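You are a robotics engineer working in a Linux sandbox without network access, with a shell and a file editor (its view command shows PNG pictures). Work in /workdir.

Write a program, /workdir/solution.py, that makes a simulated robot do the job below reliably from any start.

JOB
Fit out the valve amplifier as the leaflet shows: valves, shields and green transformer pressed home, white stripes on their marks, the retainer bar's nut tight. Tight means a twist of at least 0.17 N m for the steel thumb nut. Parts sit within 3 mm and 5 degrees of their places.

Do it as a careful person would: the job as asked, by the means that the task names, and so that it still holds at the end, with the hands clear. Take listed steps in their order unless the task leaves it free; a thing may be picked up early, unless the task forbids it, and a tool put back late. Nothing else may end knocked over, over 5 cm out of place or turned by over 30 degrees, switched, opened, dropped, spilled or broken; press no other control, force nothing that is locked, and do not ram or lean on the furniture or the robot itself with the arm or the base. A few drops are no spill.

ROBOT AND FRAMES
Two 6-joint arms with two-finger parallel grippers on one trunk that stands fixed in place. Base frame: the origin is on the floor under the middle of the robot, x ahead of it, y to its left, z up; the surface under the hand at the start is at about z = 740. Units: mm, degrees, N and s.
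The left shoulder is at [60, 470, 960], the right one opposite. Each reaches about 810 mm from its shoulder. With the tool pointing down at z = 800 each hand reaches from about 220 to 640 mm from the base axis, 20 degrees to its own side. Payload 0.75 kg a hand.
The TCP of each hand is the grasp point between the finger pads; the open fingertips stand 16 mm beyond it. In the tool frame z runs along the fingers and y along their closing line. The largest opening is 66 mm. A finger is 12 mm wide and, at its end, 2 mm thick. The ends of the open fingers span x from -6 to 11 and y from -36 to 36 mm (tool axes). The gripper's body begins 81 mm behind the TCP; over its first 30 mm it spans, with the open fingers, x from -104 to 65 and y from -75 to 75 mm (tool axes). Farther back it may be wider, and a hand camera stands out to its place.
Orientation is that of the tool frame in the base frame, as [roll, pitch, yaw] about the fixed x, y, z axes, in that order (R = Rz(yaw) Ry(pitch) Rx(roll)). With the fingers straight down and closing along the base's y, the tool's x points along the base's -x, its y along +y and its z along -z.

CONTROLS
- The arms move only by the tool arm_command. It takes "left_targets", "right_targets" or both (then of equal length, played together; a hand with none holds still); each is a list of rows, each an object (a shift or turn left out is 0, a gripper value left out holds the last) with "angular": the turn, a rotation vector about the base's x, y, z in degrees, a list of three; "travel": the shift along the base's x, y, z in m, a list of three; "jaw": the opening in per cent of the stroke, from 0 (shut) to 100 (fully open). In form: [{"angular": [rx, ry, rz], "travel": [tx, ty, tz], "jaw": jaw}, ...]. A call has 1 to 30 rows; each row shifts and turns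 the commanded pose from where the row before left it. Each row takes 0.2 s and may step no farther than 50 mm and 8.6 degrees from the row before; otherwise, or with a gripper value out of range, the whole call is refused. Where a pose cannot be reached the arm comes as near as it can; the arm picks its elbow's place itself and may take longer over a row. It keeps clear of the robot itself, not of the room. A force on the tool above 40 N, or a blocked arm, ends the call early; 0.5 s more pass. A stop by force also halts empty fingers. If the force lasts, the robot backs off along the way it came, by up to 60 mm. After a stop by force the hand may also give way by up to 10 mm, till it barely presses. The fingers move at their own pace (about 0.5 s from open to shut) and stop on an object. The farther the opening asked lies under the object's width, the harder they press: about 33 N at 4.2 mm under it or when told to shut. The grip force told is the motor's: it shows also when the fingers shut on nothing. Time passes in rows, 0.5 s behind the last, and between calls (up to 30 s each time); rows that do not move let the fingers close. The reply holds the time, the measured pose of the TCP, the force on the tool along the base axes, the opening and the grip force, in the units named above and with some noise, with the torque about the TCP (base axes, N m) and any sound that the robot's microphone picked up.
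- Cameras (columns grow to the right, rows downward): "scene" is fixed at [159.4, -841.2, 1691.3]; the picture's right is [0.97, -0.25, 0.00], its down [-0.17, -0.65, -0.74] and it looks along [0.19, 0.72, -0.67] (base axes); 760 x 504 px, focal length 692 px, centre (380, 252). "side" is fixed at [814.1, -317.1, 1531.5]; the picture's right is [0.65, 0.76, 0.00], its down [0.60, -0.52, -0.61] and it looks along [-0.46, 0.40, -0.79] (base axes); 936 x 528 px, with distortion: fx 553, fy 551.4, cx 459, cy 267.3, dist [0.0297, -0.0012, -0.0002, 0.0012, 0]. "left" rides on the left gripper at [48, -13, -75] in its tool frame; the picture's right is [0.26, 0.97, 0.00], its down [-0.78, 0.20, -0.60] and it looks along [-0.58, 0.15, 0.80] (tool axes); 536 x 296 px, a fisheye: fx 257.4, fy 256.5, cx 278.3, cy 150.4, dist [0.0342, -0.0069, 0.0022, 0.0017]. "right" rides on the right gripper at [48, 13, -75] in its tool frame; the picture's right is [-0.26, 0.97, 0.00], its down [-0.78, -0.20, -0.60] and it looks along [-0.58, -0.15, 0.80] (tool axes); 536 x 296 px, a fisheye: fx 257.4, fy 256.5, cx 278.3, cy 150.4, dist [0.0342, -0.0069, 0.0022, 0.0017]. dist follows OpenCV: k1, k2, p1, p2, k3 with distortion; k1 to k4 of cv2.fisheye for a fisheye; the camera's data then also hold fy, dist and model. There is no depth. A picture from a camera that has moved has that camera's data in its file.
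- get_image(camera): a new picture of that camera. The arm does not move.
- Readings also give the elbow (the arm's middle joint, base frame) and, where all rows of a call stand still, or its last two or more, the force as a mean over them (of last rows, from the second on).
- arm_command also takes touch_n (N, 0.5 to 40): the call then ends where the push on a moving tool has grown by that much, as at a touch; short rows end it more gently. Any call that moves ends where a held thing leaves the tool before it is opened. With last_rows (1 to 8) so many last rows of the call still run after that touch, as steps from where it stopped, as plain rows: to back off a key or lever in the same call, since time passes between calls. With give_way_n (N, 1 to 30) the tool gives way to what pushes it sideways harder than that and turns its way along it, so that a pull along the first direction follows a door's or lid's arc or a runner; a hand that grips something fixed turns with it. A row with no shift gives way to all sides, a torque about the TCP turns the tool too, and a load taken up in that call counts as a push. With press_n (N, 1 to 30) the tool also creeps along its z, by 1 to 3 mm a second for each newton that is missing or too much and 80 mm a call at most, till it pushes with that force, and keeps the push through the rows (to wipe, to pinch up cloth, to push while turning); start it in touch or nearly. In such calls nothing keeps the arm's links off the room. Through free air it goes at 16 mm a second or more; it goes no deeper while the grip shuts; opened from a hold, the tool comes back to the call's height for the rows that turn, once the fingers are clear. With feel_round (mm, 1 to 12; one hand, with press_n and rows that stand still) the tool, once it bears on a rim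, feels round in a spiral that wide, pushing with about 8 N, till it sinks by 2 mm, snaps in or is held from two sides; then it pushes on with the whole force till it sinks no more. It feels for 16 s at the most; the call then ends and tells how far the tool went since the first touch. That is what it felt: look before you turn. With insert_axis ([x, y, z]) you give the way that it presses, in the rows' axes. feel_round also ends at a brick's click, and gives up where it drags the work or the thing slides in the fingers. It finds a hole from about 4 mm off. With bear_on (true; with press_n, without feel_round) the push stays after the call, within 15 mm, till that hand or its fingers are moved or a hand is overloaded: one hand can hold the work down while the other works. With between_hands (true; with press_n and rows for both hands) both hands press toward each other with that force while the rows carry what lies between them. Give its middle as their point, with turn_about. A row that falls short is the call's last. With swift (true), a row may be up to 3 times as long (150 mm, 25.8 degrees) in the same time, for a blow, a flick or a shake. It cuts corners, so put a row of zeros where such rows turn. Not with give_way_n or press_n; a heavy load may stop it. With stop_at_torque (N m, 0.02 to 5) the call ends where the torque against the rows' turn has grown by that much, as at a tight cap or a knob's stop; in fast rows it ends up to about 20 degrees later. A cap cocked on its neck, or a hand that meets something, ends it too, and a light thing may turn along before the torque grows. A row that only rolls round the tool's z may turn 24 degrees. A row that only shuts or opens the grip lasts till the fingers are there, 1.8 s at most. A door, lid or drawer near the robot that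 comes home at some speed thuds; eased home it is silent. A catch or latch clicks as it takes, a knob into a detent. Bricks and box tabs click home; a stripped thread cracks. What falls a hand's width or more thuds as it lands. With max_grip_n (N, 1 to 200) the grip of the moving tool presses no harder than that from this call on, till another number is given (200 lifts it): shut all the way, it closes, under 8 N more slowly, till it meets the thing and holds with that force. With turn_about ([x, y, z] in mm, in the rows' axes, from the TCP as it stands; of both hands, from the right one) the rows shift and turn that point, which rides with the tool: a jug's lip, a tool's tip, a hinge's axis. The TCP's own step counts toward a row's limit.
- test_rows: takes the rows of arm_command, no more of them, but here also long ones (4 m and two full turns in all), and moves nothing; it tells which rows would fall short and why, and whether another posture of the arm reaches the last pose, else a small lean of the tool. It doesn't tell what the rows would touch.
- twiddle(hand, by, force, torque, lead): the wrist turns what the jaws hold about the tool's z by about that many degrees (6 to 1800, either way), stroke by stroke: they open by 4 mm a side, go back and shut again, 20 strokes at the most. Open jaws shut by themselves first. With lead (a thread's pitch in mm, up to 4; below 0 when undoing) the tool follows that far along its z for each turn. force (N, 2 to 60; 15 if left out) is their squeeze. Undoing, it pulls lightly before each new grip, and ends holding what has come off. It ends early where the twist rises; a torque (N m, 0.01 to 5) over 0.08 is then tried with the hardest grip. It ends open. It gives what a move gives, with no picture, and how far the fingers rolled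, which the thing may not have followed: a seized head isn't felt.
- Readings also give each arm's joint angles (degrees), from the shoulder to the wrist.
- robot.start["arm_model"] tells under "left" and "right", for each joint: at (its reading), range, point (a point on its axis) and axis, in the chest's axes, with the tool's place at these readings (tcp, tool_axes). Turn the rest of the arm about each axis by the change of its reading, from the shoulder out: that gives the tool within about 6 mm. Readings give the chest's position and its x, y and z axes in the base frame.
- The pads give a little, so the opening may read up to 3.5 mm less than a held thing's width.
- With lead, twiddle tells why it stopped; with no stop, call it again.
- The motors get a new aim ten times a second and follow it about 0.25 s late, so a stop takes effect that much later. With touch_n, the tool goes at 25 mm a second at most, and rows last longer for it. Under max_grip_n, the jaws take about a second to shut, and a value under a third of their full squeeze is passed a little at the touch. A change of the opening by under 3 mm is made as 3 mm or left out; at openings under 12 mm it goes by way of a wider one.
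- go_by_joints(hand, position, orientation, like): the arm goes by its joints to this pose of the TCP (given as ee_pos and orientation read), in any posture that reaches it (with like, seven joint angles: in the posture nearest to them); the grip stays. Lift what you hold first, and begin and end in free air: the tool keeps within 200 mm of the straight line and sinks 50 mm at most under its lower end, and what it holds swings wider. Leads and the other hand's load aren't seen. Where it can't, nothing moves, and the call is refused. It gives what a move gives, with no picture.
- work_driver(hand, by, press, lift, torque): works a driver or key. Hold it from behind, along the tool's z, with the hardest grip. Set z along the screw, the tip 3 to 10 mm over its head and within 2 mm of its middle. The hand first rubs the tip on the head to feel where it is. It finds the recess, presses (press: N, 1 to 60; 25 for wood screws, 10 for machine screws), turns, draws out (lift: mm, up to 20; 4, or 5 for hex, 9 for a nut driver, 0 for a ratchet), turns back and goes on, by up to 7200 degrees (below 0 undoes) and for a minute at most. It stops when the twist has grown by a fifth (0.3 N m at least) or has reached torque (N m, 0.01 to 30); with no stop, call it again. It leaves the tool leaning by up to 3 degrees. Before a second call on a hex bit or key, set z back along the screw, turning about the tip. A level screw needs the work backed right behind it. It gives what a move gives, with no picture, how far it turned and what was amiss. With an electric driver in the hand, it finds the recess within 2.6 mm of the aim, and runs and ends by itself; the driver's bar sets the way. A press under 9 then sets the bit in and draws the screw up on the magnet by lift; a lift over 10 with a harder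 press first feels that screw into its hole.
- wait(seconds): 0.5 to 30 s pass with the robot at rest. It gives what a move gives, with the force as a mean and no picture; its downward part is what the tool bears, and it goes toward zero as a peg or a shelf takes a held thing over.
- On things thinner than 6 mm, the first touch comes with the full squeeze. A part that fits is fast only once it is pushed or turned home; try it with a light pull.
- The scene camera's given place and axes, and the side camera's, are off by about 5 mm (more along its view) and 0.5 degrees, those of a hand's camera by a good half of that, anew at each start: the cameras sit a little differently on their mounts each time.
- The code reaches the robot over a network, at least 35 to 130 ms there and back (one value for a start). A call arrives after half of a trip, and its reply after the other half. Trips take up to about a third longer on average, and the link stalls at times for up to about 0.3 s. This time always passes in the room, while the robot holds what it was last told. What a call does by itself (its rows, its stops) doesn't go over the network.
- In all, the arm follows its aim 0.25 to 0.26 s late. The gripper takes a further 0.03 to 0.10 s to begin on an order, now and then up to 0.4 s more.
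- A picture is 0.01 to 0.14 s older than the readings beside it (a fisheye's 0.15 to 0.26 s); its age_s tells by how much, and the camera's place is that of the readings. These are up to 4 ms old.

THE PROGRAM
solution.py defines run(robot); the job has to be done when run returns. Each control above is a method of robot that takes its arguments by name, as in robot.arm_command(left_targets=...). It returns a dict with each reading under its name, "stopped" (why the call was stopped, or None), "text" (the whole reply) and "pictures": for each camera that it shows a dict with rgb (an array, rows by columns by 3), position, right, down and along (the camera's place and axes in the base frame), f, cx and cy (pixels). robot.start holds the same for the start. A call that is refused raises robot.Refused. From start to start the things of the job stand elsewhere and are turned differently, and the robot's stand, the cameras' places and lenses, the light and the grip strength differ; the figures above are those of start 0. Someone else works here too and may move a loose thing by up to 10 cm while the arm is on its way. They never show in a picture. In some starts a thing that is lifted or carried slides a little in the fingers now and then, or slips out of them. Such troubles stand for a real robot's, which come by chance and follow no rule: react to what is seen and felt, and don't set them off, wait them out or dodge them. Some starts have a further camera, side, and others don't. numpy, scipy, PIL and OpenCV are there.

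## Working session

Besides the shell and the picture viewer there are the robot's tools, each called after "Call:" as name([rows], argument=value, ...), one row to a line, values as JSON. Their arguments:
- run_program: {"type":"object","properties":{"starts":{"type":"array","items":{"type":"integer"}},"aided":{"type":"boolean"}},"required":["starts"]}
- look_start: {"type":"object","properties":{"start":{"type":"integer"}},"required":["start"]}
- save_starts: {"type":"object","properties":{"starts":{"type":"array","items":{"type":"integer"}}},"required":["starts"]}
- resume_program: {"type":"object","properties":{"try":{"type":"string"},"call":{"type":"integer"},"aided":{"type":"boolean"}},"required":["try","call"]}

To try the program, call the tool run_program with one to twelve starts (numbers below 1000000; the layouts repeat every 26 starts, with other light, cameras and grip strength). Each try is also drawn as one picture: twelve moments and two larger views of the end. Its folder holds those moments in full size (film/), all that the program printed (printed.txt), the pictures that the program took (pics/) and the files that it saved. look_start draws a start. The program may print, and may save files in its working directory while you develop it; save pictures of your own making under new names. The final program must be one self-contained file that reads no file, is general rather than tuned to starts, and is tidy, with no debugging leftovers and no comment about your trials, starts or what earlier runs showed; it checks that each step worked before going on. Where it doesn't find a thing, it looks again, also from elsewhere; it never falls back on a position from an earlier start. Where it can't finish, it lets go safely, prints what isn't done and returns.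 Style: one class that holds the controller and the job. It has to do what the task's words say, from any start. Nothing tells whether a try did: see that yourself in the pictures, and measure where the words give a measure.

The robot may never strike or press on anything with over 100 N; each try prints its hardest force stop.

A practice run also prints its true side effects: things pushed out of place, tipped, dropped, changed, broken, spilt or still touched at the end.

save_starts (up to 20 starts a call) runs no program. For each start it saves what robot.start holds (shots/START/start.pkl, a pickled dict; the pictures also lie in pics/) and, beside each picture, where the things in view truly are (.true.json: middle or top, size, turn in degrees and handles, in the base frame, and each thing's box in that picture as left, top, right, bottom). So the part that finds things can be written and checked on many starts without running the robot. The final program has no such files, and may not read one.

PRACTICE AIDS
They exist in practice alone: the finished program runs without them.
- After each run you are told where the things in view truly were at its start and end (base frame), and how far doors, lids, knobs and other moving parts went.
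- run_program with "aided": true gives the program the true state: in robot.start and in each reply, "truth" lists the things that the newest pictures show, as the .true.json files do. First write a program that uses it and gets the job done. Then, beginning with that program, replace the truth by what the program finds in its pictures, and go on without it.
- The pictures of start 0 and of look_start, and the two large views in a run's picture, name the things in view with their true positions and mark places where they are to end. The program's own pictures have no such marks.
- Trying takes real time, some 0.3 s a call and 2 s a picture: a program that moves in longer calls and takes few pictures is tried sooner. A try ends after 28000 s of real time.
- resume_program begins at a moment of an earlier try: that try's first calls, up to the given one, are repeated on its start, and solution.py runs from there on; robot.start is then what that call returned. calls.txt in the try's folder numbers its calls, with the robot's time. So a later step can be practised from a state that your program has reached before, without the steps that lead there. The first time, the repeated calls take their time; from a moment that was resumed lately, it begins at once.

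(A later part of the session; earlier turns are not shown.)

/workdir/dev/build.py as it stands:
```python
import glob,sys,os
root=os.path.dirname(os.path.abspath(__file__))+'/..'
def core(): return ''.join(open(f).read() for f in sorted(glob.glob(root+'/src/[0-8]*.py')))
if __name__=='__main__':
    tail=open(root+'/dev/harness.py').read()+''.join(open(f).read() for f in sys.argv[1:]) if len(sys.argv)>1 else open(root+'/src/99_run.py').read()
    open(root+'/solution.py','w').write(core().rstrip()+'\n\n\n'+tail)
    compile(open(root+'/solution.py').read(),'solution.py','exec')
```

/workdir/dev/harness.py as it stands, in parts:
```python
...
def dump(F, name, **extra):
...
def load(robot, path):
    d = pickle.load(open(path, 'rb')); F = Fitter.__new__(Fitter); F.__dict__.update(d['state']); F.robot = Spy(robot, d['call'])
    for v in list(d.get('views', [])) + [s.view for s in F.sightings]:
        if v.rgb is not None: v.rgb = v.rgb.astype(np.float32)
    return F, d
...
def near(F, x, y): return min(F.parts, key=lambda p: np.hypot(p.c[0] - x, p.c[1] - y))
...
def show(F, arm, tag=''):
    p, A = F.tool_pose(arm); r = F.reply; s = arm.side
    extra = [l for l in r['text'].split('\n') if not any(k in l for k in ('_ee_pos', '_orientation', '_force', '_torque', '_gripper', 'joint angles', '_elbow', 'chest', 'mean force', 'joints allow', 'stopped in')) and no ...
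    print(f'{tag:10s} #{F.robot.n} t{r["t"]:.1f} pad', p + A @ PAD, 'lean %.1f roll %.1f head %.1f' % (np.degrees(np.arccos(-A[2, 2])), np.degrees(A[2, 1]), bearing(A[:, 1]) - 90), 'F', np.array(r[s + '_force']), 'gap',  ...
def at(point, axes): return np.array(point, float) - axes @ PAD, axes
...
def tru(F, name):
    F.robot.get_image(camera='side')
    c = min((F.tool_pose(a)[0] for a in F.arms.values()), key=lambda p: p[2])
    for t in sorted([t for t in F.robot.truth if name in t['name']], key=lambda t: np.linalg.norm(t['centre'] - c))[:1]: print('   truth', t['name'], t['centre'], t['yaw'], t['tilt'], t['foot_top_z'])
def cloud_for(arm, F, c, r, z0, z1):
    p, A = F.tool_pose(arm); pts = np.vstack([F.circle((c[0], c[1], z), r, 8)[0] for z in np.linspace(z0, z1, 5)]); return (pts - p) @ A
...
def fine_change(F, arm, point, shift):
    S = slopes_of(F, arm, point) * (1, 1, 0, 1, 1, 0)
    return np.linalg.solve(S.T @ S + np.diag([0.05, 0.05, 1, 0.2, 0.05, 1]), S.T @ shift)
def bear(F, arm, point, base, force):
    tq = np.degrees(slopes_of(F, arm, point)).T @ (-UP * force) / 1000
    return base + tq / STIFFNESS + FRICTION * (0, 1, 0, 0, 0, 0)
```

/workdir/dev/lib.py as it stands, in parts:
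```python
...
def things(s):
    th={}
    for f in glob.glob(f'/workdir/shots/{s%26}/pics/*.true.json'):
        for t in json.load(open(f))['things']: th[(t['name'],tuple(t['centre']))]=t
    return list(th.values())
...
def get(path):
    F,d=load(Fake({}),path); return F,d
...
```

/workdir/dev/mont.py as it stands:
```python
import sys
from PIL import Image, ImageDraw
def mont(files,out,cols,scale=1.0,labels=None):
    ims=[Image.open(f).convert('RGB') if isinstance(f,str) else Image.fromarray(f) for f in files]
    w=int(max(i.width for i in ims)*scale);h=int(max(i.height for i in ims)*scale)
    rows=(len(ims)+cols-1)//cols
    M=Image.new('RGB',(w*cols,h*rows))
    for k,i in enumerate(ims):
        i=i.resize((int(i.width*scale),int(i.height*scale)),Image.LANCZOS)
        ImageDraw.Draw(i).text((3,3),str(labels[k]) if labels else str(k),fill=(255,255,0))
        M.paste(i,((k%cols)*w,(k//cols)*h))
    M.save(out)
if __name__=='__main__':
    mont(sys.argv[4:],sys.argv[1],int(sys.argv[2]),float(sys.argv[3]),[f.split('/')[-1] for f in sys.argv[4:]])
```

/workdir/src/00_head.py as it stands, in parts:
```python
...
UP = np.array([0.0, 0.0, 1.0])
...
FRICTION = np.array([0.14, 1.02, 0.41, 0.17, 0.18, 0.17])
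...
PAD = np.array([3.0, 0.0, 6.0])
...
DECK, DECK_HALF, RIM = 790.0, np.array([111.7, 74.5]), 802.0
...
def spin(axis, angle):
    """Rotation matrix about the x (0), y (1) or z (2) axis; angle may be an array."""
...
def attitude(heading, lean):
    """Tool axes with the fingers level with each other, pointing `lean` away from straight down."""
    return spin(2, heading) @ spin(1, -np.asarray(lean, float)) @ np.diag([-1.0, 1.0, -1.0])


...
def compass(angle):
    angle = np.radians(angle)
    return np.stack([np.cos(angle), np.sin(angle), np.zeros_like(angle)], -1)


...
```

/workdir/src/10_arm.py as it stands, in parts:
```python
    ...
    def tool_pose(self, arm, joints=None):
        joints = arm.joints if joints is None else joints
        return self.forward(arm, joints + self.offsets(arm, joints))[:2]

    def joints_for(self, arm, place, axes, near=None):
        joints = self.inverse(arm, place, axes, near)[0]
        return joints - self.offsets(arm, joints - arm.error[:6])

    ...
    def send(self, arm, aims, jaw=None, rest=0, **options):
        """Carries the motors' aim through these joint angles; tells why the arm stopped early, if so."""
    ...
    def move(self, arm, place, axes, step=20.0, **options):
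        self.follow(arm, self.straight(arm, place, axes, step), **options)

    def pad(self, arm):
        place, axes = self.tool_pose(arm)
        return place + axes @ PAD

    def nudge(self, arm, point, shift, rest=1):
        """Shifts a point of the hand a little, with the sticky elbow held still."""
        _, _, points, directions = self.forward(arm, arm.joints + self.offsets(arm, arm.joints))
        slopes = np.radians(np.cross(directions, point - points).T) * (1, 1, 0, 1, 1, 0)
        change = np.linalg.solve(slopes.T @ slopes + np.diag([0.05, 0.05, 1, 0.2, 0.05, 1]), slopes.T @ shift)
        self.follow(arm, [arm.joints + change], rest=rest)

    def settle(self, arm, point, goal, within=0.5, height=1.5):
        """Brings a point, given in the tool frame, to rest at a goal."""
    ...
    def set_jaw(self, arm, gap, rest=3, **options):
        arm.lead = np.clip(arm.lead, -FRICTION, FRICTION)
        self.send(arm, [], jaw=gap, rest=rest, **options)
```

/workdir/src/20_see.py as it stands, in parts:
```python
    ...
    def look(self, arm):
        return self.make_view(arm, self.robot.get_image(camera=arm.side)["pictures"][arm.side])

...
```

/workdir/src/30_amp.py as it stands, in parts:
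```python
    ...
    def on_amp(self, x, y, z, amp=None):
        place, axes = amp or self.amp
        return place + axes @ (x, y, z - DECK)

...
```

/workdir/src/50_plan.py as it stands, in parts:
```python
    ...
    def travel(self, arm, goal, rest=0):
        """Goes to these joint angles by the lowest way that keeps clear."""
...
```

Call:
resume_program(try="009_start0", call=114, aided=true)

```text
start 0: the program ran to its end; ended at 194 s after 24 calls; force stops 0; side effects: none; picture: runs/018_start0/film.png
truly, at the start (base frame, mm): valve amplifier middle [461.0, 57.0, 822.0], turned -93.0 degrees; retainer bar middle [317.0, -125.0, 756.0], turned -80.0 degrees; large valve middle [610.0, -66.0, 787.0], turned -35.0 degrees; large valve middle [622.0, -154.0, 787.0], turned 85.0 degrees; small valve middle [604.0, -13.0, 768.0], turned -164.0 degrees; small valve middle [271.0, -24.0, 768.0], turned -52.0 degrees; small valve middle [561.0, -206.0, 768.0], turned 65.0 degrees; green transformer middle [393.0, -161.0, 781.0], turned -65.0 degrees; valve shield middle [309.0, 85.0, 773.0], turned 87.0 degrees; valve shield middle [326.0, 140.0, 773.0], turned -177.0 degrees; valve shield middle [342.0, 202.0, 773.0], turned 31.0 degrees; steel thumb nut middle [263.0, 230.0, 747.0], turned -92.0 degrees; orange block middle [410.0, 263.0, 765.0], turned -94.0 degrees; short cream block middle [330.0, 263.0, 752.0], turned -90.0 degrees; wooden rest middle [317.0, -125.0, 746.0], turned 10.0 degrees; teal block middle [410.0, 337.0, 777.0], turned -98.0 degrees
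truly, at the end (base frame, mm): valve amplifier middle [461.0, 57.0, 822.0], turned -93.0 degrees; retainer bar middle [317.0, -125.0, 756.0], turned -80.0 degrees; large valve middle [610.0, -66.0, 787.0], turned -35.0 degrees; large valve middle [622.0, -154.0, 787.0], turned 85.0 degrees; small valve middle [604.0, -13.0, 768.0], turned -164.0 degrees; small valve middle [417.0, 33.0, 824.0], turned -51.0 degrees; small valve middle [561.0, -206.0, 768.0], turned 65.0 degrees; green transformer middle [393.0, -161.0, 781.0], turned -65.0 degrees; valve shield middle [309.0, 85.0, 773.0], turned 87.0 degrees; valve shield middle [326.0, 140.0, 773.0], turned -177.0 degrees; valve shield middle [342.0, 202.0, 773.0], turned 31.0 degrees; steel thumb nut middle [304.0, 170.0, 747.0], turned -92.0 degrees; valve rack middle [468.0, -131.0, 751.0], turned -90.0 degrees; wooden rest middle [317.0, -125.0, 746.0], turned 10.0 degrees; orange block middle [410.0, 263.0, 765.0], turned -94.0 degrees; orange block middle [490.0, 263.0, 765.0], turned -88.0 degrees
above      #118 t181.5 pad [412.27  30.15 838.19] lean 24.2 roll -0.3 head 54.7 F [ -9.3 -13.9   1.3] gap 19.5 32.7  
   truth small valve [418.0, 33.0, 834.0] -52.0 1 [806.0, 862.0]
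touch      #120 t182.6 pad [412.56  31.1  836.19] lean 24.4 roll -0.3 head 54.8 F [ -7.4 -10.4   1.9] gap 19.5 33.4  
bear       #121 t183.7 pad [412.09  31.18 829.72] lean 24.1 roll -0.2 head 54.7 F [-5.6 -7.1  6.6] gap 19.5 32.7  
   truth small valve [418.0, 34.0, 825.0] -52.0 1 [797.0, 854.0]
f4         #123 t184.9 pad [412.09  31.28 829.62] lean 24.1 roll -0.2 head 54.7 F [-4.9 -7.7  7.5] gap 19.5 32.9  
   truth small valve [418.0, 34.0, 825.0] -52.0 1 [797.0, 854.0]
f7         #125 t186.2 pad [411.99  31.28 829.42] lean 24.1 roll -0.2 head 54.7 F [-6.  -8.3 10.3] gap 19.5 32.7  
   truth small valve [418.0, 34.0, 825.0] -52.0 1 [797.0, 854.0]
f10        #127 t187.4 pad [411.99  31.36 829.34] lean 24.0 roll -0.2 head 54.7 F [-4.6 -5.5 13.1] gap 19.5 32.7  
   truth small valve [418.0, 34.0, 825.0] -52.0 1 [797.0, 854.0]
f13        #129 t188.6 pad [411.69  31.02 829.25] lean 23.8 roll -0.2 head 54.7 F [-3.6 -5.1 15.1] gap 19.5 32.8  
   truth small valve [417.0, 33.0, 825.0] -51.0 0 [797.0, 853.0]
f16        #131 t189.8 pad [411.68  31.35 828.15] lean 23.9 roll -0.2 head 54.4 F [10.5 13.6 22.4] gap 19.5 33.4  heard: snap
   truth small valve [417.0, 33.0, 824.0] -51.0 0 [796.0, 852.0]
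relax      #133 t191.2 pad [411.75  31.06 828.53] lean 23.9 roll -0.1 head 54.5 F [-3.4 -4.2 -2.1] gap 19.5 33.2  
   truth small valve [417.0, 33.0, 824.0] -51.0 0 [796.0, 852.0]
open       #135 t192.7 pad [412.8   31.28 828.85] lean 24.1 roll -0.2 head 54.4 F [ 1.4  1.7 -0.5] gap 35.5 0.1  
   truth small valve [417.0, 33.0, 824.0] -51.0 0 [796.0, 852.0]
dump done call 138 t 194.0
```

```bash
cd /workdir; cat >> dev/harness.py <<'EOF'
def true_of(F, name, c):
    F.robot.get_image(camera='side')
    return sorted([t for t in F.robot.truth if name in t['name']], key=lambda t: np.linalg.norm(np.array(t['centre'][:2]) - c[:2]))[0]
def xpick(F, arm, p, heading, lean, h, gap, views, r):
    c = p.c[:2]; A = attitude(heading, lean); foot, top = p.t['foot_top_z']
    F.travel(arm, F.joints_for(arm, *at([*c, top + 30], A))); F.set_jaw(arm, gap)
    F.move(arm, *at([*c, foot + h], A)); F.settle(arm, PAD, np.array([*c, foot + h])); show(F, arm, 'at'); views.append(F.look(arm))
    F.set_jaw(arm, 0, max_grip_n=200); show(F, arm, 'shut'); views.append(F.look(arm))
    p.cloud = cloud_for(arm, F, c, r, foot, top); arm.holds = p; h = F.pad(arm)[2] - foot
    F.move(arm, *at([*c, foot + h + 60], A)); show(F, arm, 'up'); views.append(F.look(arm))
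    return h
EOF
cat > dev/e6.py <<'EOF'
def run(robot):
    F, d = load(robot, '/workdir/runs/018_start0/done.pkl'); arm = F.arms['right']; views = []
    near(F, 271, -24).solid = np.array([*F.on_amp(26, -41, RIM)[:2], 0, 0, 0, 10.5, 852])
    p = near(F, 393, -161)
    h = xpick(F, arm, p, 70, 20, 42, 55, views, 16.5); tru(F, 'green'); print('h', h)
    s = F.on_amp(80, -41, RIM); A = attitude(42, 20)
    F.travel(arm, F.joints_for(arm, *at(s + UP * (h + 25), A)), rest=2); show(F, arm, 'hover'); views.append(F.look(arm)); print(s)
    F.move(arm, *at(s + UP * (h + 4), A)); F.settle(arm, PAD, s + UP * (h + 4), 0.4); show(F, arm, 'near'); views.append(F.look(arm)); tru(F, 'green')
    dump(F, 'near', views=views, h=h)
EOF
python3 dev/build.py dev/e6.py
```

```text
(no output)
```

Call:
resume_program(try="018_start0", call=138, aided=true)

```text
start 0: the program ran to its end; ended at 216 s after 25 calls; force stops 0; side effects: va can is still touched; picture: runs/019_start0/film.png
truly, at the start (base frame, mm): valve amplifier middle [461.0, 57.0, 822.0], turned -93.0 degrees; retainer bar middle [317.0, -125.0, 756.0], turned -80.0 degrees; large valve middle [610.0, -66.0, 787.0], turned -35.0 degrees; large valve middle [622.0, -154.0, 787.0], turned 85.0 degrees; small valve middle [604.0, -13.0, 768.0], turned -164.0 degrees; small valve middle [271.0, -24.0, 768.0], turned -52.0 degrees; small valve middle [561.0, -206.0, 768.0], turned 65.0 degrees; green transformer middle [393.0, -161.0, 781.0], turned -65.0 degrees; valve shield middle [309.0, 85.0, 773.0], turned 87.0 degrees; valve shield middle [326.0, 140.0, 773.0], turned -177.0 degrees; valve shield middle [342.0, 202.0, 773.0], turned 31.0 degrees; steel thumb nut middle [263.0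, 230.0, 747.0], turned -92.0 degrees; orange block middle [410.0, 263.0, 765.0], turned -94.0 degrees; short cream block middle [330.0, 263.0, 752.0], turned -90.0 degrees; wooden rest middle [317.0, -125.0, 746.0], turned 10.0 degrees; teal block middle [410.0, 337.0, 777.0], turned -98.0 degrees
truly, at the end (base frame, mm): valve amplifier middle [461.0, 57.0, 822.0], turned -93.0 degrees; retainer bar middle [317.0, -125.0, 756.0], turned -80.0 degrees; large valve middle [610.0, -66.0, 787.0], turned -35.0 degrees; large valve middle [622.0, -154.0, 787.0], turned 85.0 degrees; small valve middle [604.0, -13.0, 768.0], turned -164.0 degrees; small valve middle [417.0, 33.0, 824.0], turned -51.0 degrees; small valve middle [561.0, -206.0, 768.0], turned 65.0 degrees; green transformer middle [414.0, -21.0, 834.0], turned -93.0 degrees; valve shield middle [309.0, 85.0, 773.0], turned 87.0 degrees; valve shield middle [326.0, 140.0, 773.0], turned -177.0 degrees; valve shield middle [342.0, 202.0, 773.0], turned 31.0 degrees; steel thumb nut middle [304.0, 170.0, 747.0], turned -92.0 degrees; valve rack middle [469.0, -132.0, 751.0], turned -90.0 degrees; wooden rest middle [317.0, -125.0, 746.0], turned 10.0 degrees; orange block middle [410.0, 263.0, 765.0], turned -94.0 degrees; orange block middle [490.0, 263.0, 765.0], turned -88.0 degrees
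at         #148 t205.8 pad [ 389.14 -163.57  794.67] lean 20.7 roll -0.9 head 70.0 F [ 8.5  7.2 -6.4] gap 55.5 0.0  
shut       #150 t207.2 pad [ 388.62 -163.23  794.87] lean 20.8 roll -0.9 head 70.1 F [ 9.1  7.  -0.3] gap 32.5 33.0  
up         #152 t208.4 pad [ 389.15 -162.97  850.1 ] lean 20.0 roll 0.1 head 70.3 F [-0.3 -0.1 -9.2] gap 32.5 32.9  
   truth green transformer [395.0, -161.0, 838.0] -65.0 3 [806.0, 869.0]
h 43.86638793430518
hover      #155 t211.1 pad [409.87 -23.22 874.13] lean 19.9 roll -0.3 head 42.0 F [ -9.  -14.   -1.8] gap 32.5 33.4  
[410.21 -23.11 802.  ]
near       #161 t215.9 pad [410.18 -22.79 848.86] lean 20.1 roll 0.5 head 41.6 F [ 5.2  6.2 -4.8] gap 32.5 32.9  
   truth green transformer [414.0, -21.0, 834.0] -93.0 4 [802.0, 866.0]
dump near call 163 t 215.9
```

```bash
cd /workdir; cat dev/views.py; python3 dev/views.py runs/019_start0/near.pkl
```

```text
import sys; sys.path.insert(0,'/workdir/dev')
from lib import *
F,d=get(sys.argv[1]); V=d['views']
mont([(255*np.clip(v.rgb/255,0,1)**.75).astype(np.uint8)[:240,110:450] for v in V],'/tmp/m.png',4,1.4)
```

View /tmp/m.png

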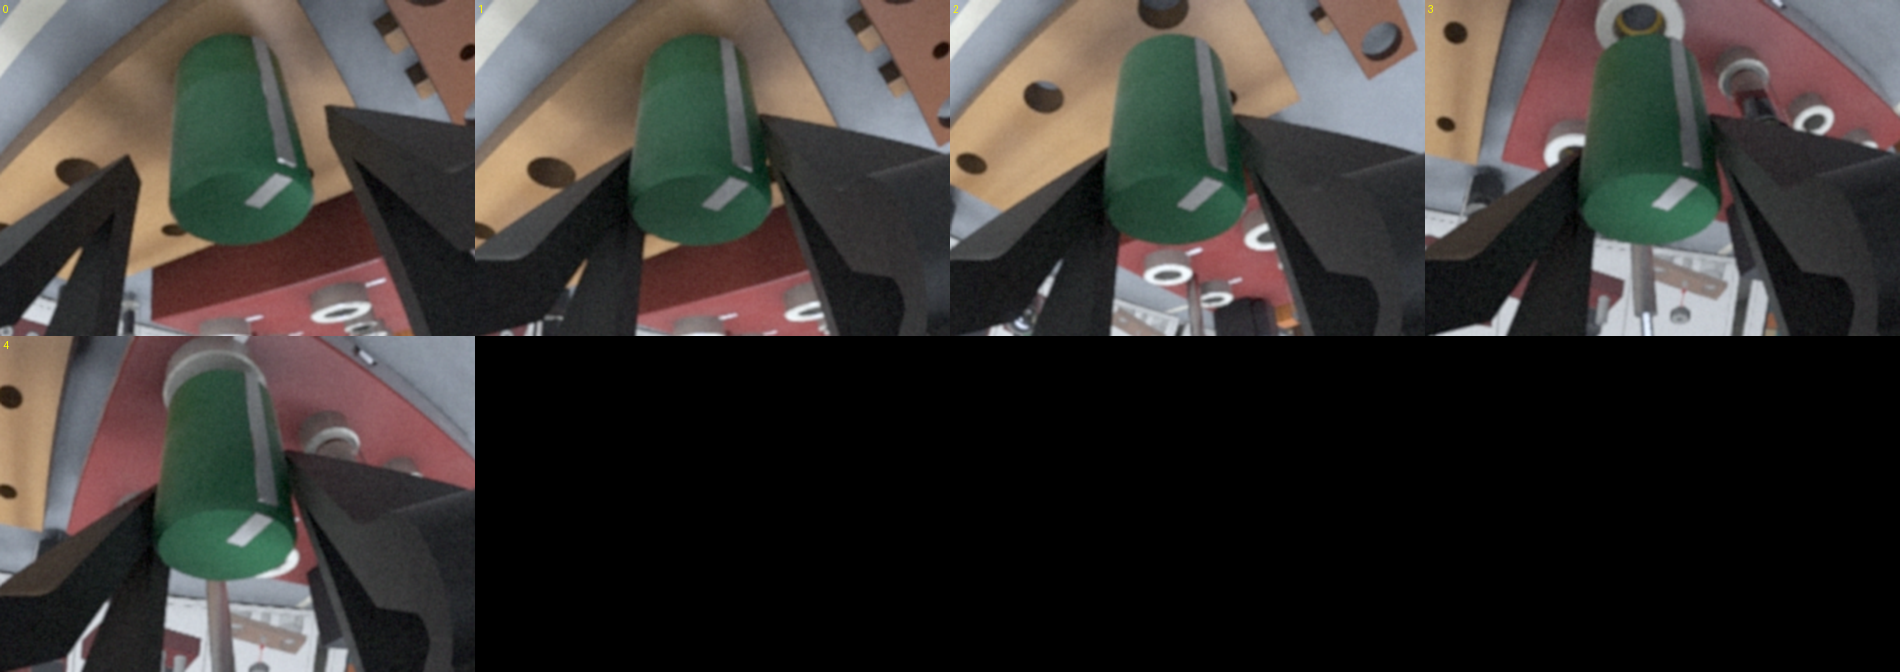

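```bash
cd /workdir; cat >> dev/harness.py <<'EOF'
def xseek(F, arm, s, G, drop=2.5, calls=8, force=2.5, grow=1.2, r0=1.0):
    base = arm.joints + fine_change(F, arm, s, G - F.pad(arm) - 2.5 * UP)
    F.send(arm, [bear(F, arm, s, base, 1.5)], rest=2); out = [F.pad(arm) - G]; k = 0
    while F.pad(arm)[2] > G[2] - drop and k < calls:
        aims = []
        for u in np.arange(4 * k, 4 * k + 4) + 1:
            ch = fine_change(F, arm, s, (r0 + u / 12 * grow) * compass(np.array(u * 30.)))
            aims.append(bear(F, arm, s, base, force) + ch + np.sign(ch) * FRICTION * (1, 0, 0, 1, 1, 0) * .7)
        F.send(arm, aims); k += 1; out.append(F.pad(arm) - G)
    print('   seek', *[o.round(1) for o in out])
def xpress(F, arm, s, name, forces=(4, 8, 12, 15, 18, 21, 24, 27, 30)):
    base = arm.joints.copy()
    for f in forces:
        F.send(arm, [bear(F, arm, s, base, f)], rest=2); show(F, arm, f'f{f}')
        if 'heard' in F.reply['text'] or F.reply['stopped']: break
    tru(F, name)
    F.send(arm, [arm.joints], rest=2); show(F, arm, 'relax')
EOF
cat > dev/e7.py <<'EOF'
def run(robot):
    F, d = load(robot, '/workdir/runs/019_start0/near.pkl'); arm = F.arms['right']; h = d['h']; views = []
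    print(true_of(F, 'green', np.array([414, -21])))
    s = F.on_amp(80, -41, RIM); G = s + UP * (h + 1.5)
    for err in (40, 20, 12, 6, 0):
        A = attitude(42 + err, 20)
        F.move(arm, *at(G + UP * 6, A)); F.settle(arm, PAD, G + UP * 2.5, 0.4); show(F, arm, f'err{err}')
        xseek(F, arm, s, G, calls=6); show(F, arm, 'sought'); tru(F, 'green'); views.append(F.look(arm))
        if F.pad(arm)[2] < G[2] - 2.5:
            base = arm.joints.copy(); F.send(arm, [bear(F, arm, s, base, 6)], rest=2); show(F, arm, 'f6'); tru(F, 'green')
        F.send(arm, [arm.joints]); F.nudge(arm, s, UP * (G[2] + 6 - F.pad(arm)[2]))
    dump(F, 'done', views=views)
EOF
python3 dev/build.py dev/e7.py
```

```text
(no output)
```

Call:
resume_program(try="019_start0", call=163, aided=true)

```text
start 0: the program ran to its end; ended at 280 s after 71 calls; force stops 0; side effects: va can is still touched; picture: runs/020_start0/film.png
truly, at the start (base frame, mm): valve amplifier middle [461.0, 57.0, 822.0], turned -93.0 degrees; retainer bar middle [317.0, -125.0, 756.0], turned -80.0 degrees; large valve middle [610.0, -66.0, 787.0], turned -35.0 degrees; large valve middle [622.0, -154.0, 787.0], turned 85.0 degrees; small valve middle [604.0, -13.0, 768.0], turned -164.0 degrees; small valve middle [271.0, -24.0, 768.0], turned -52.0 degrees; small valve middle [561.0, -206.0, 768.0], turned 65.0 degrees; green transformer middle [393.0, -161.0, 781.0], turned -65.0 degrees; valve shield middle [309.0, 85.0, 773.0], turned 87.0 degrees; valve shield middle [326.0, 140.0, 773.0], turned -177.0 degrees; valve shield middle [342.0, 202.0, 773.0], turned 31.0 degrees; steel thumb nut middle [263.0, 230.0, 747.0], turned -92.0 degrees; orange block middle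 [410.0, 263.0, 765.0], turned -94.0 degrees; short cream block middle [330.0, 263.0, 752.0], turned -90.0 degrees; wooden rest middle [317.0, -125.0, 746.0], turned 10.0 degrees; teal block middle [410.0, 337.0, 777.0], turned -98.0 degrees
truly, at the end (base frame, mm): valve amplifier middle [461.0, 57.0, 822.0], turned -93.0 degrees; retainer bar middle [317.0, -125.0, 756.0], turned -80.0 degrees; large valve middle [610.0, -66.0, 787.0], turned -35.0 degrees; large valve middle [622.0, -154.0, 787.0], turned 85.0 degrees; small valve middle [604.0, -13.0, 768.0], turned -164.0 degrees; small valve middle [417.0, 33.0, 824.0], turned -51.0 degrees; small valve middle [561.0, -206.0, 768.0], turned 65.0 degrees; green transformer middle [412.0, -22.0, 835.0], turned -91.0 degrees; valve shield middle [309.0, 85.0, 773.0], turned 87.0 degrees; valve shield middle [326.0, 140.0, 773.0], turned -177.0 degrees; valve shield middle [342.0, 202.0, 773.0], turned 31.0 degrees; steel thumb nut middle [304.0, 170.0, 747.0], turned -92.0 degrees; valve rack middle [469.0, -132.0, 751.0], turned -90.0 degrees; wooden rest middle [317.0, -125.0, 746.0], turned 10.0 degrees; orange block middle [410.0, 263.0, 765.0], turned -94.0 degrees; orange block middle [490.0, 263.0, 765.0], turned -88.0 degrees
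8  2.7 -4.6] gap 32.5 33.4  
   seek [ 0.5  0.9 -2. ] [ 0.7  1.4 -5.2]
sought     #173 t226.6 pad [410.9  -21.67 842.21] lean 20.7 roll -0.1 head 81.8 F [2.8 2.5 3.1] gap 32.5 33.0  
   truth green transformer [416.0, -21.0, 828.0] -53.0 3 [796.0, 859.0]
f6         #176 t228.0 pad [410.49 -22.03 838.46] lean 20.4 roll -0.1 head 82.0 F [-2.3 -1.7  7.4] gap 32.2 33.2  
   truth green transformer [416.0, -21.0, 824.0] -52.0 3 [793.0, 856.0]
err20      #181 t232.3 pad [409.92 -22.96 850.12] lean 20.8 roll -0.7 head 61.8 F [13.1 14.9 -3.7] gap 32.2 32.8  
   seek [ 0.1 -0.3 -0.4] [-0.2  0.5 -1.3] [-1.1 -1.2 -1.8] [-0.5 -1.2 -3.3]
sought     #185 t237.6 pad [409.73 -24.34 844.09] lean 20.2 roll -0.5 head 61.7 F [-3.6 -3.9  2.1] gap 32.2 32.8  
   truth green transformer [415.0, -22.0, 829.0] -72.0 3 [798.0, 861.0]
f6         #188 t238.9 pad [408.92 -24.91 840.54] lean 19.8 roll -0.5 head 61.6 F [2.1 0.6 2.8] gap 32.0 32.6  
   truth green transformer [414.0, -23.0, 826.0] -71.0 5 [794.0, 858.0]
err12      #197 t246.6 pad [410.59 -23.06 850.13] lean 20.9 roll -0.2 head 53.7 F [ 5.3  5.9 -5.3] gap 32.0 33.2  
   seek [0.9 0.7 0.4] [1.2 1.5 0.5] [0.2 0.7 0.2] [1.4 1.9 0.6] [2.3 3.1 0.7] [ 0.2 -0.1  0.2] [1.8 2.5 0.6]
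sought     #204 t256.0 pad [411.97 -20.62 847.96] lean 21.0 roll -0.1 head 53.6 F [-3.5 -1.7  7. ] gap 32.0 33.1  
   truth green transformer [417.0, -19.0, 833.0] -80.0 2 [802.0, 865.0]
err6       #216 t266.1 pad [410.34 -23.66 849.32] lean 21.2 roll -0.3 head 48.2 F [-2.4 -3.5  0.5] gap 32.0 32.8  
   seek [-0.8 -0.4 -3.9]
sought     #217 t267.3 pad [409.44 -23.47 843.44] lean 20.9 roll -0.1 head 48.1 F [-5.1 -5.   0.8] gap 32.0 32.9  
   truth green transformer [414.0, -22.0, 829.0] -86.0 2 [798.0, 860.0]
f6         #220 t268.6 pad [408.65 -23.91 838.76] lean 20.5 roll -0.0 head 48.3 F [0.  1.1 5.3] gap 32.0 33.4  
   truth green transformer [414.0, -22.0, 824.0] -85.0 3 [792.0, 856.0]
err0       #225 t272.8 pad [410.37 -23.45 849.46] lean 20.9 roll -0.1 head 41.7 F [-0.9 -1.7  2.3] gap 32.0 33.5  
   seek [-0.1 -0.3 -0.3] [-0.3  0.3 -0.6] [-1.6 -0.8 -5.8]
sought     #228 t276.7 pad [408.63 -23.92 841.59] lean 20.2 roll -0.0 head 42.1 F [-4.9 -7.3  1.3] gap 32.0 33.3  
   truth green transformer [414.0, -22.0, 827.0] -92.0 3 [795.0, 859.0]
f6         #231 t278.0 pad [408.3  -24.05 838.91] lean 20.0 roll 0.0 head 42.1 F [-2.2 -4.6  6.8] gap 32.0 32.9  
   truth green transformer [413.0, -22.0, 824.0] -91.0 4 [792.0, 857.0]
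dump done call 234 t 280.0
```

```bash
cd /workdir; cat > dev/e7.py <<'EOF'
def run(robot):
    F, d = load(robot, '/workdir/runs/019_start0/near.pkl'); arm = F.arms['right']; h = d['h']; views = []
    s = F.on_amp(80, -41, RIM); G = s + UP * (h + 1.5)
    A = attitude(42 + 40, 20)
    F.move(arm, *at(G + UP * 6, A)); F.settle(arm, PAD, G + UP * 2.5, 0.4)
    xseek(F, arm, s, G, calls=6)
    for err in (40, 20, 12, 7, 3):
        A = attitude(42 + err, 20)
        if err < 40: F.move(arm, *at(F.pad(arm), A), rest=1); show(F, arm, f'err{err}')
        xpress(F, arm, s, 'green', (5, 12, 18, 24))
        if 'heard' in F.robot.log[-3][3]['text']: break
    F.set_jaw(arm, 50); show(F, arm, 'open'); arm.holds = None
    F.move(arm, *at(s + UP * 100, F.tool_pose(arm)[1])); tru(F, 'green')
    dump(F, 'done', views=[F.look(arm)])
EOF
python3 dev/build.py dev/e7.py
```

```text
(no output)
```

Call:
resume_program(try="019_start0", call=163, aided=true)

```text
start 0: the program ran to its end; ended at 248 s after 31 calls; force stops 0; side effects: none; picture: runs/021_start0/film.png
truly, at the start (base frame, mm): valve amplifier middle [461.0, 57.0, 822.0], turned -93.0 degrees; retainer bar middle [317.0, -125.0, 756.0], turned -80.0 degrees; large valve middle [610.0, -66.0, 787.0], turned -35.0 degrees; large valve middle [622.0, -154.0, 787.0], turned 85.0 degrees; small valve middle [604.0, -13.0, 768.0], turned -164.0 degrees; small valve middle [271.0, -24.0, 768.0], turned -52.0 degrees; small valve middle [561.0, -206.0, 768.0], turned 65.0 degrees; green transformer middle [393.0, -161.0, 781.0], turned -65.0 degrees; valve shield middle [309.0, 85.0, 773.0], turned 87.0 degrees; valve shield middle [326.0, 140.0, 773.0], turned -177.0 degrees; valve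 shield middle [342.0, 202.0, 773.0], turned 31.0 degrees; steel thumb nut middle [263.0, 230.0, 747.0], turned -92.0 degrees; orange block middle [410.0, 263.0, 765.0], turned -94.0 degrees; short cream block middle [330.0, 263.0, 752.0], turned -90.0 degrees; wooden rest middle [317.0, -125.0, 746.0], turned 10.0 degrees; teal block middle [410.0, 337.0, 777.0], turned -98.0 degrees
truly, at the end (base frame, mm): valve amplifier middle [461.0, 57.0, 822.0], turned -93.0 degrees; retainer bar middle [317.0, -125.0, 756.0], turned -80.0 degrees; large valve middle [610.0, -66.0, 787.0], turned -35.0 degrees; large valve middle [622.0, -154.0, 787.0], turned 85.0 degrees; small valve middle [604.0, -13.0, 768.0], turned -164.0 degrees; small valve middle [417.0, 33.0, 824.0], turned -51.0 degrees; small valve middle [561.0, -206.0, 768.0], turned 65.0 degrees; green transformer middle [415.0, -21.0, 823.0], turned -80.0 degrees; valve shield middle [309.0, 85.0, 773.0], turned 87.0 degrees; valve shield middle [326.0, 140.0, 773.0], turned -177.0 degrees; valve shield middle [342.0, 202.0, 773.0], turned 31.0 degrees; steel thumb nut middle [304.0, 170.0, 747.0], turned -92.0 degrees; valve rack middle [469.0, -132.0, 751.0], turned -90.0 degrees; wooden rest middle [317.0, -125.0, 746.0], turned 10.0 degrees; orange block middle [410.0, 263.0, 765.0], turned -94.0 degrees; orange block middle [490.0, 263.0, 765.0], turned -88.0 degrees
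   seek [ 0.6  0.5 -1.1] [ 0.2  1.2 -4.2]
f5         #172 t226.7 pad [410.31 -22.5  838.79] lean 20.1 roll 0.1 head 82.0 F [-4.3 -5.1  3.2] gap 32.2 32.7  
f12        #173 t227.8 pad [410.22 -22.52 837.6 ] lean 20.0 roll 0.0 head 82.3 F [-0.9 -0.6 11.7] gap 32.2 32.9  
f18        #174 t229.0 pad [409.32 -22.65 836.31] lean 19.9 roll 0.0 head 82.3 F [ 2.7  5.3 18. ] gap 32.0 32.9  
f24        #175 t230.2 pad [408.92 -22.57 836.02] lean 19.8 roll 0.1 head 82.3 F [-5.2 -1.5 19.7] gap 32.0 33.2  
   truth green transformer [414.0, -21.0, 823.0] -52.0 1 [792.0, 854.0]
relax      #177 t231.6 pad [409.12 -22.25 837.01] lean 19.9 roll 0.1 head 82.4 F [-6.  -6.5 -3.1] gap 32.0 32.9  
err20      #178 t233.1 pad [409.39 -21.66 837.85] lean 20.0 roll -0.4 head 61.9 F [11.5 12.1 -2.2] gap 32.0 33.3  
f5         #179 t234.3 pad [409.25 -21.63 837.43] lean 20.1 roll -0.3 head 61.9 F [2.3 1.5 9.4] gap 32.0 33.0  
f12        #180 t235.4 pad [409.25 -21.53 837.14] lean 20.1 roll -0.3 head 61.8 F [ 4.1  4.2 17.7] gap 32.0 33.5  
f18        #181 t236.6 pad [409.08 -22.24 835.93] lean 19.8 roll -0.1 head 62.2 F [ 2.8  4.8 20.3] gap 32.0 32.9  
f24        #182 t237.8 pad [409.2  -22.15 835.65] lean 19.9 roll -0.2 head 62.0 F [ 0.8  3.5 25.6] gap 32.0 33.0  
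   truth green transformer [414.0, -21.0, 823.0] -72.0 0 [792.0, 853.0]
relax      #184 t239.2 pad [409.56 -21.82 836.17] lean 20.5 roll -0.2 head 62.1 F [ 5.4  7.5 -0.8] gap 32.0 33.0  
err12      #185 t240.3 pad [410.02 -22.36 837.64] lean 19.9 roll 0.1 head 54.0 F [-4.1 -6.6 -3.2] gap 32.0 32.9  
f5         #186 t241.5 pad [409.92 -22.22 837.22] lean 20.2 roll 0.0 head 53.9 F [-0.3  0.5  6.2] gap 32.0 32.4  
f12        #187 t242.7 pad [409.69 -22.44 836.93] lean 20.0 roll 0.1 head 53.9 F [-3.  -3.7 13.8] gap 32.0 33.1  
f18        #188 t243.8 pad [409.48 -22.56 836.63] lean 19.8 roll 0.2 head 54.2 F [ 1.5  1.1 20.2] gap 32.0 32.8  heard: snap
   truth green transformer [415.0, -21.0, 823.0] -80.0 0 [792.0, 853.0]
relax      #190 t245.2 pad [409.7  -22.45 836.43] lean 19.9 roll 0.1 head 54.2 F [ 5.1  6.9 -4.6] gap 32.0 33.2  
open       #191 t246.6 pad [409.79 -22.55 836.53] lean 19.9 roll 0.1 head 54.3 F [ 4.2  4.3 -2.2] gap 50.0 0.0  
   truth green transformer [415.0, -21.0, 823.0] -80.0 0 [792.0, 853.0]
dump done call 194 t 248.0
```

```bash
cd /workdir; cut -c1-200 runs/021_start0/printed.txt | head -30; grep -o "{'name.*" runs/020_start0/printed.txt
```

```text
   seek [ 0.6  0.5 -1.1] [ 0.2  1.2 -4.2]
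f5         #172 t226.7 pad [410.31 -22.5  838.79] lean 20.1 roll 0.1 head 82.0 F [-4.3 -5.1  3.2] gap 32.2 32.7  
f12        #173 t227.8 pad [410.22 -22.52 837.6 ] lean 20.0 roll 0.0 head 82.3 F [-0.9 -0.6 11.7] gap 32.2 32.9  
f18        #174 t229.0 pad [409.32 -22.65 836.31] lean 19.9 roll 0.0 head 82.3 F [ 2.7  5.3 18. ] gap 32.0 32.9  
f24        #175 t230.2 pad [408.92 -22.57 836.02] lean 19.8 roll 0.1 head 82.3 F [-5.2 -1.5 19.7] gap 32.0 33.2  
   truth green transformer [414.0, -21.0, 823.0] -52.0 1 [792.0, 854.0]
relax      #177 t231.6 pad [409.12 -22.25 837.01] lean 19.9 roll 0.1 head 82.4 F [-6.  -6.5 -3.1] gap 32.0 32.9  
err20      #178 t233.1 pad [409.39 -21.66 837.85] lean 20.0 roll -0.4 head 61.9 F [11.5 12.1 -2.2] gap 32.0 33.3  
f5         #179 t234.3 pad [409.25 -21.63 837.43] lean 20.1 roll -0.3 head 61.9 F [2.3 1.5 9.4] gap 32.0 33.0  
f12        #180 t235.4 pad [409.25 -21.53 837.14] lean 20.1 roll -0.3 head 61.8 F [ 4.1  4.2 17.7] gap 32.0 33.5  
f18        #181 t236.6 pad [409.08 -22.24 835.93] lean 19.8 roll -0.1 head 62.2 F [ 2.8  4.8 20.3] gap 32.0 32.9  
f24        #182 t237.8 pad [409.2  -22.15 835.65] lean 19.9 roll -0.2 head 62.0 F [ 0.8  3.5 25.6] gap 32.0 33.0  
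   truth green transformer [414.0, -21.0, 823.0] -72.0 0 [792.0, 853.0]
relax      #184 t239.2 pad [409.56 -21.82 836.17] lean 20.5 roll -0.2 head 62.1 F [ 5.4  7.5 -0.8] gap 32.0 33.0  
err12      #185 t240.3 pad [410.02 -22.36 837.64] lean 19.9 roll 0.1 head 54.0 F [-4.1 -6.6 -3.2] gap 32.0 32.9  
f5         #186 t241.5 pad [409.92 -22.22 837.22] lean 20.2 roll 0.0 head 53.9 F [-0.3  0.5  6.2] gap 32.0 32.4  
f12        #187 t242.7 pad [409.69 -22.44 836.93] lean 20.0 roll 0.1 head 53.9 F [-3.  -3.7 13.8] gap 32.0 33.1  
f18        #188 t243.8 pad [409.48 -22.56 836.63] lean 19.8 roll 0.2 head 54.2 F [ 1.5  1.1 20.2] gap 32.0 32.8  heard: snap
   truth green transformer [415.0, -21.0, 823.0] -80.0 0 [792.0, 853.0]
relax      #190 t245.2 pad [409.7  -22.45 836.43] lean 19.9 roll 0.1 head 54.2 F [ 5.1  6.9 -4.6] gap 32.0 33.2  
open       #191 t246.6 pad [409.79 -22.55 836.53] lean 19.9 roll 0.1 head 54.3 F [ 4.2  4.3 -2.2] gap 50.0 0.0  
   truth green transformer [415.0, -21.0, 823.0] -80.0 0 [792.0, 853.0]
dump done call 194 t 248.0
{'name': 'green transformer', 'centre': [414.0, -21.0, 834.0], 'size': [33.0, 33.0, 61.0], 'yaw': -93.0, 'tilt': 4, 'foot_top_z': [802.0, 866.0]}
```

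```bash
cd /workdir; python3 - <<'EOF'
import sys; sys.path.insert(0,'dev')
from lib import *
for s in range(26):
    th=things(s); a=[t for t in th if t['name']=='valve amplifier'][0]
    P=np.array(a['centre'][:2])+spin(2,a['yaw'])[:2,:2]@(37,40)
    dl,dr=np.hypot(*(P-(60,470))),np.hypot(*(P-(60,-470)))
    n={}
    for t in th: n[t['name']]=n.get(t['name'],0)+1
    b=[t for t in th if t['name']=='retainer bar']
    print(s,a['centre'][:2],a['yaw'],'post',P.round(),round(dl),round(dr),'bar',b and (b[0]['centre'],b[0]['yaw'],b[0]['tilt']),[ (t['name'][:5],t['centre'],t['yaw'],t['tilt']) for t in th if t['tilt']>3 and 'leaf' not in t['name']], {k:v for k,v in n.items() if 'block' not in k and (k,v) not in (('valve amplifier',1),('retainer bar',1),('large valve',2),('small valve',3),('valve shield',3),('steel thumb nut',1),('green transformer',1),('wooden rest',1),('valve rack',1))})
EOF
```

```text
0 [461.0, 57.0] -93.0 post [499.  18.] 630 656 bar ([317.0, -125.0, 756.0], -80.0, 0) [] {}
1 [495.0, 150.0] 76.0 post [465. 196.] 489 779 bar ([312.0, -110.0, 756.0], -100.0, 0) [('small', [555.0, 6.0, 751.0], -25.0, 90)] {}
2 [445.0, 156.0] -89.0 post [486. 120.] 551 727 bar ([312.0, -29.0, 756.0], -100.0, 0) [] {}
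3 [502.0, 114.0] -89.0 post [543.  78.] 622 730 bar ([335.0, -82.0, 756.0], -85.0, 0) [] {}
4 [443.0, 32.0] -89.0 post [484.  -4.] 636 630 bar ([311.0, -213.0, 756.0], -95.0, 0) [('small', [323.0, -129.0, 750.0], -164.0, 90)] {}
5 [471.0, -9.0] 88.0 post [432.  29.] 577 623 bar ([302.0, -235.0, 756.0], -93.0, 0) [] {}
6 [526.0, 155.0] -85.0 post [569. 122.] 617 780 bar ([341.0, -123.0, 756.0], -88.0, 0) [('small', [611.0, -5.0, 750.0], 80.0, 90), ('small', [406.0, -135.0, 750.0], 92.0, 90), ('small', [394.0, -23.0, 751.0], 39.0, 90)] {}
7 [483.0, 169.0] 170.0 post [440. 136.] 506 715 bar ([290.0, -72.0, 756.0], -93.0, 0) [] {'mixer faceplate': 1}
8 [519.0, 95.0] 73.0 post [492. 142.] 542 749 bar ([299.0, -119.0, 756.0], -102.0, 0) [] {'mixer faceplate': 1}
9 [451.0, 86.0] -93.0 post [489.  47.] 603 672 bar ([315.0, -112.0, 756.0], -94.0, 0) [] {}
10 [549.0, -38.0] -13.0 post [594.  -7.] 716 707 bar ([338.0, -291.0, 756.0], -81.0, 0) [] {}
11 [516.0, 127.0] -65.0 post [568. 110.] 622 771 bar ([298.0, -82.0, 756.0], -93.0, 0) [] {}
12 [490.0, 116.0] -90.0 post [530.  79.] 611 723 bar ([333.0, -84.0, 756.0], -90.0, 0) [] {}
13 [510.0, 13.0] -86.0 post [552. -21.] 696 666 bar ([363.0, -177.0, 756.0], -84.0, 0) [] {}
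14 [511.0, 34.0] -82.0 post [556.   3.] 681 685 bar ([354.0, -114.0, 756.0], -109.0, 0) [('small', [389.0, -169.0, 750.0], -113.0, 90)] {}
15 [571.0, -12.0] -174.0 post [538. -56.] 711 633 bar ([341.0, -229.0, 756.0], -97.0, 0) [('small', [382.0, -224.0, 750.0], 128.0, 90)] {}
16 [558.0, 61.0] -176.0 post [524.  19.] 647 674 bar ([335.0, -151.0, 756.0], -91.0, 0) [] {}
17 [473.0, 109.0] -174.0 post [440.  65.] 555 657 bar ([307.0, -128.0, 756.0], -90.0, 0) [('small', [530.0, -227.0, 752.0], 7.0, 84)] {}
18 [436.0, 163.0] -88.0 post [477. 127.] 540 729 bar ([307.0, -29.0, 756.0], -83.0, 0) [('small', [338.0, 37.0, 750.0], 60.0, 90)] {}
19 [440.0, -34.0] -90.0 post [480. -71.] 685 579 bar ([291.0, -217.0, 756.0], -75.0, 0) [] {'mixer faceplate': 1}
20 [450.0, 81.0] -94.0 post [487.  41.] 605 666 bar ([301.0, -131.0, 756.0], -70.0, 0) [] {'mixer faceplate': 1}
21 [440.0, 66.0] -90.0 post [480.  29.] 609 652 bar ([302.0, -141.0, 756.0], -96.0, 0) [] {}
22 [440.0, 166.0] -90.0 post [480. 129.] 541 732 bar ([312.0, -36.0, 756.0], -88.0, 0) [] {}
23 [440.0, 66.0] -90.0 post [480.  29.] 609 652 bar ([299.0, -141.0, 756.0], -82.0, 0) [] {}
24 [553.0, 23.0] -97.0 post [588. -19.] 720 695 bar ([360.0, -166.0, 756.0], -85.0, 0) [] {}
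25 [506.0, 8.0] -95.0 post [543. -32.] 697 652 bar ([357.0, -178.0, 756.0], -90.0, 0) [] {}
```

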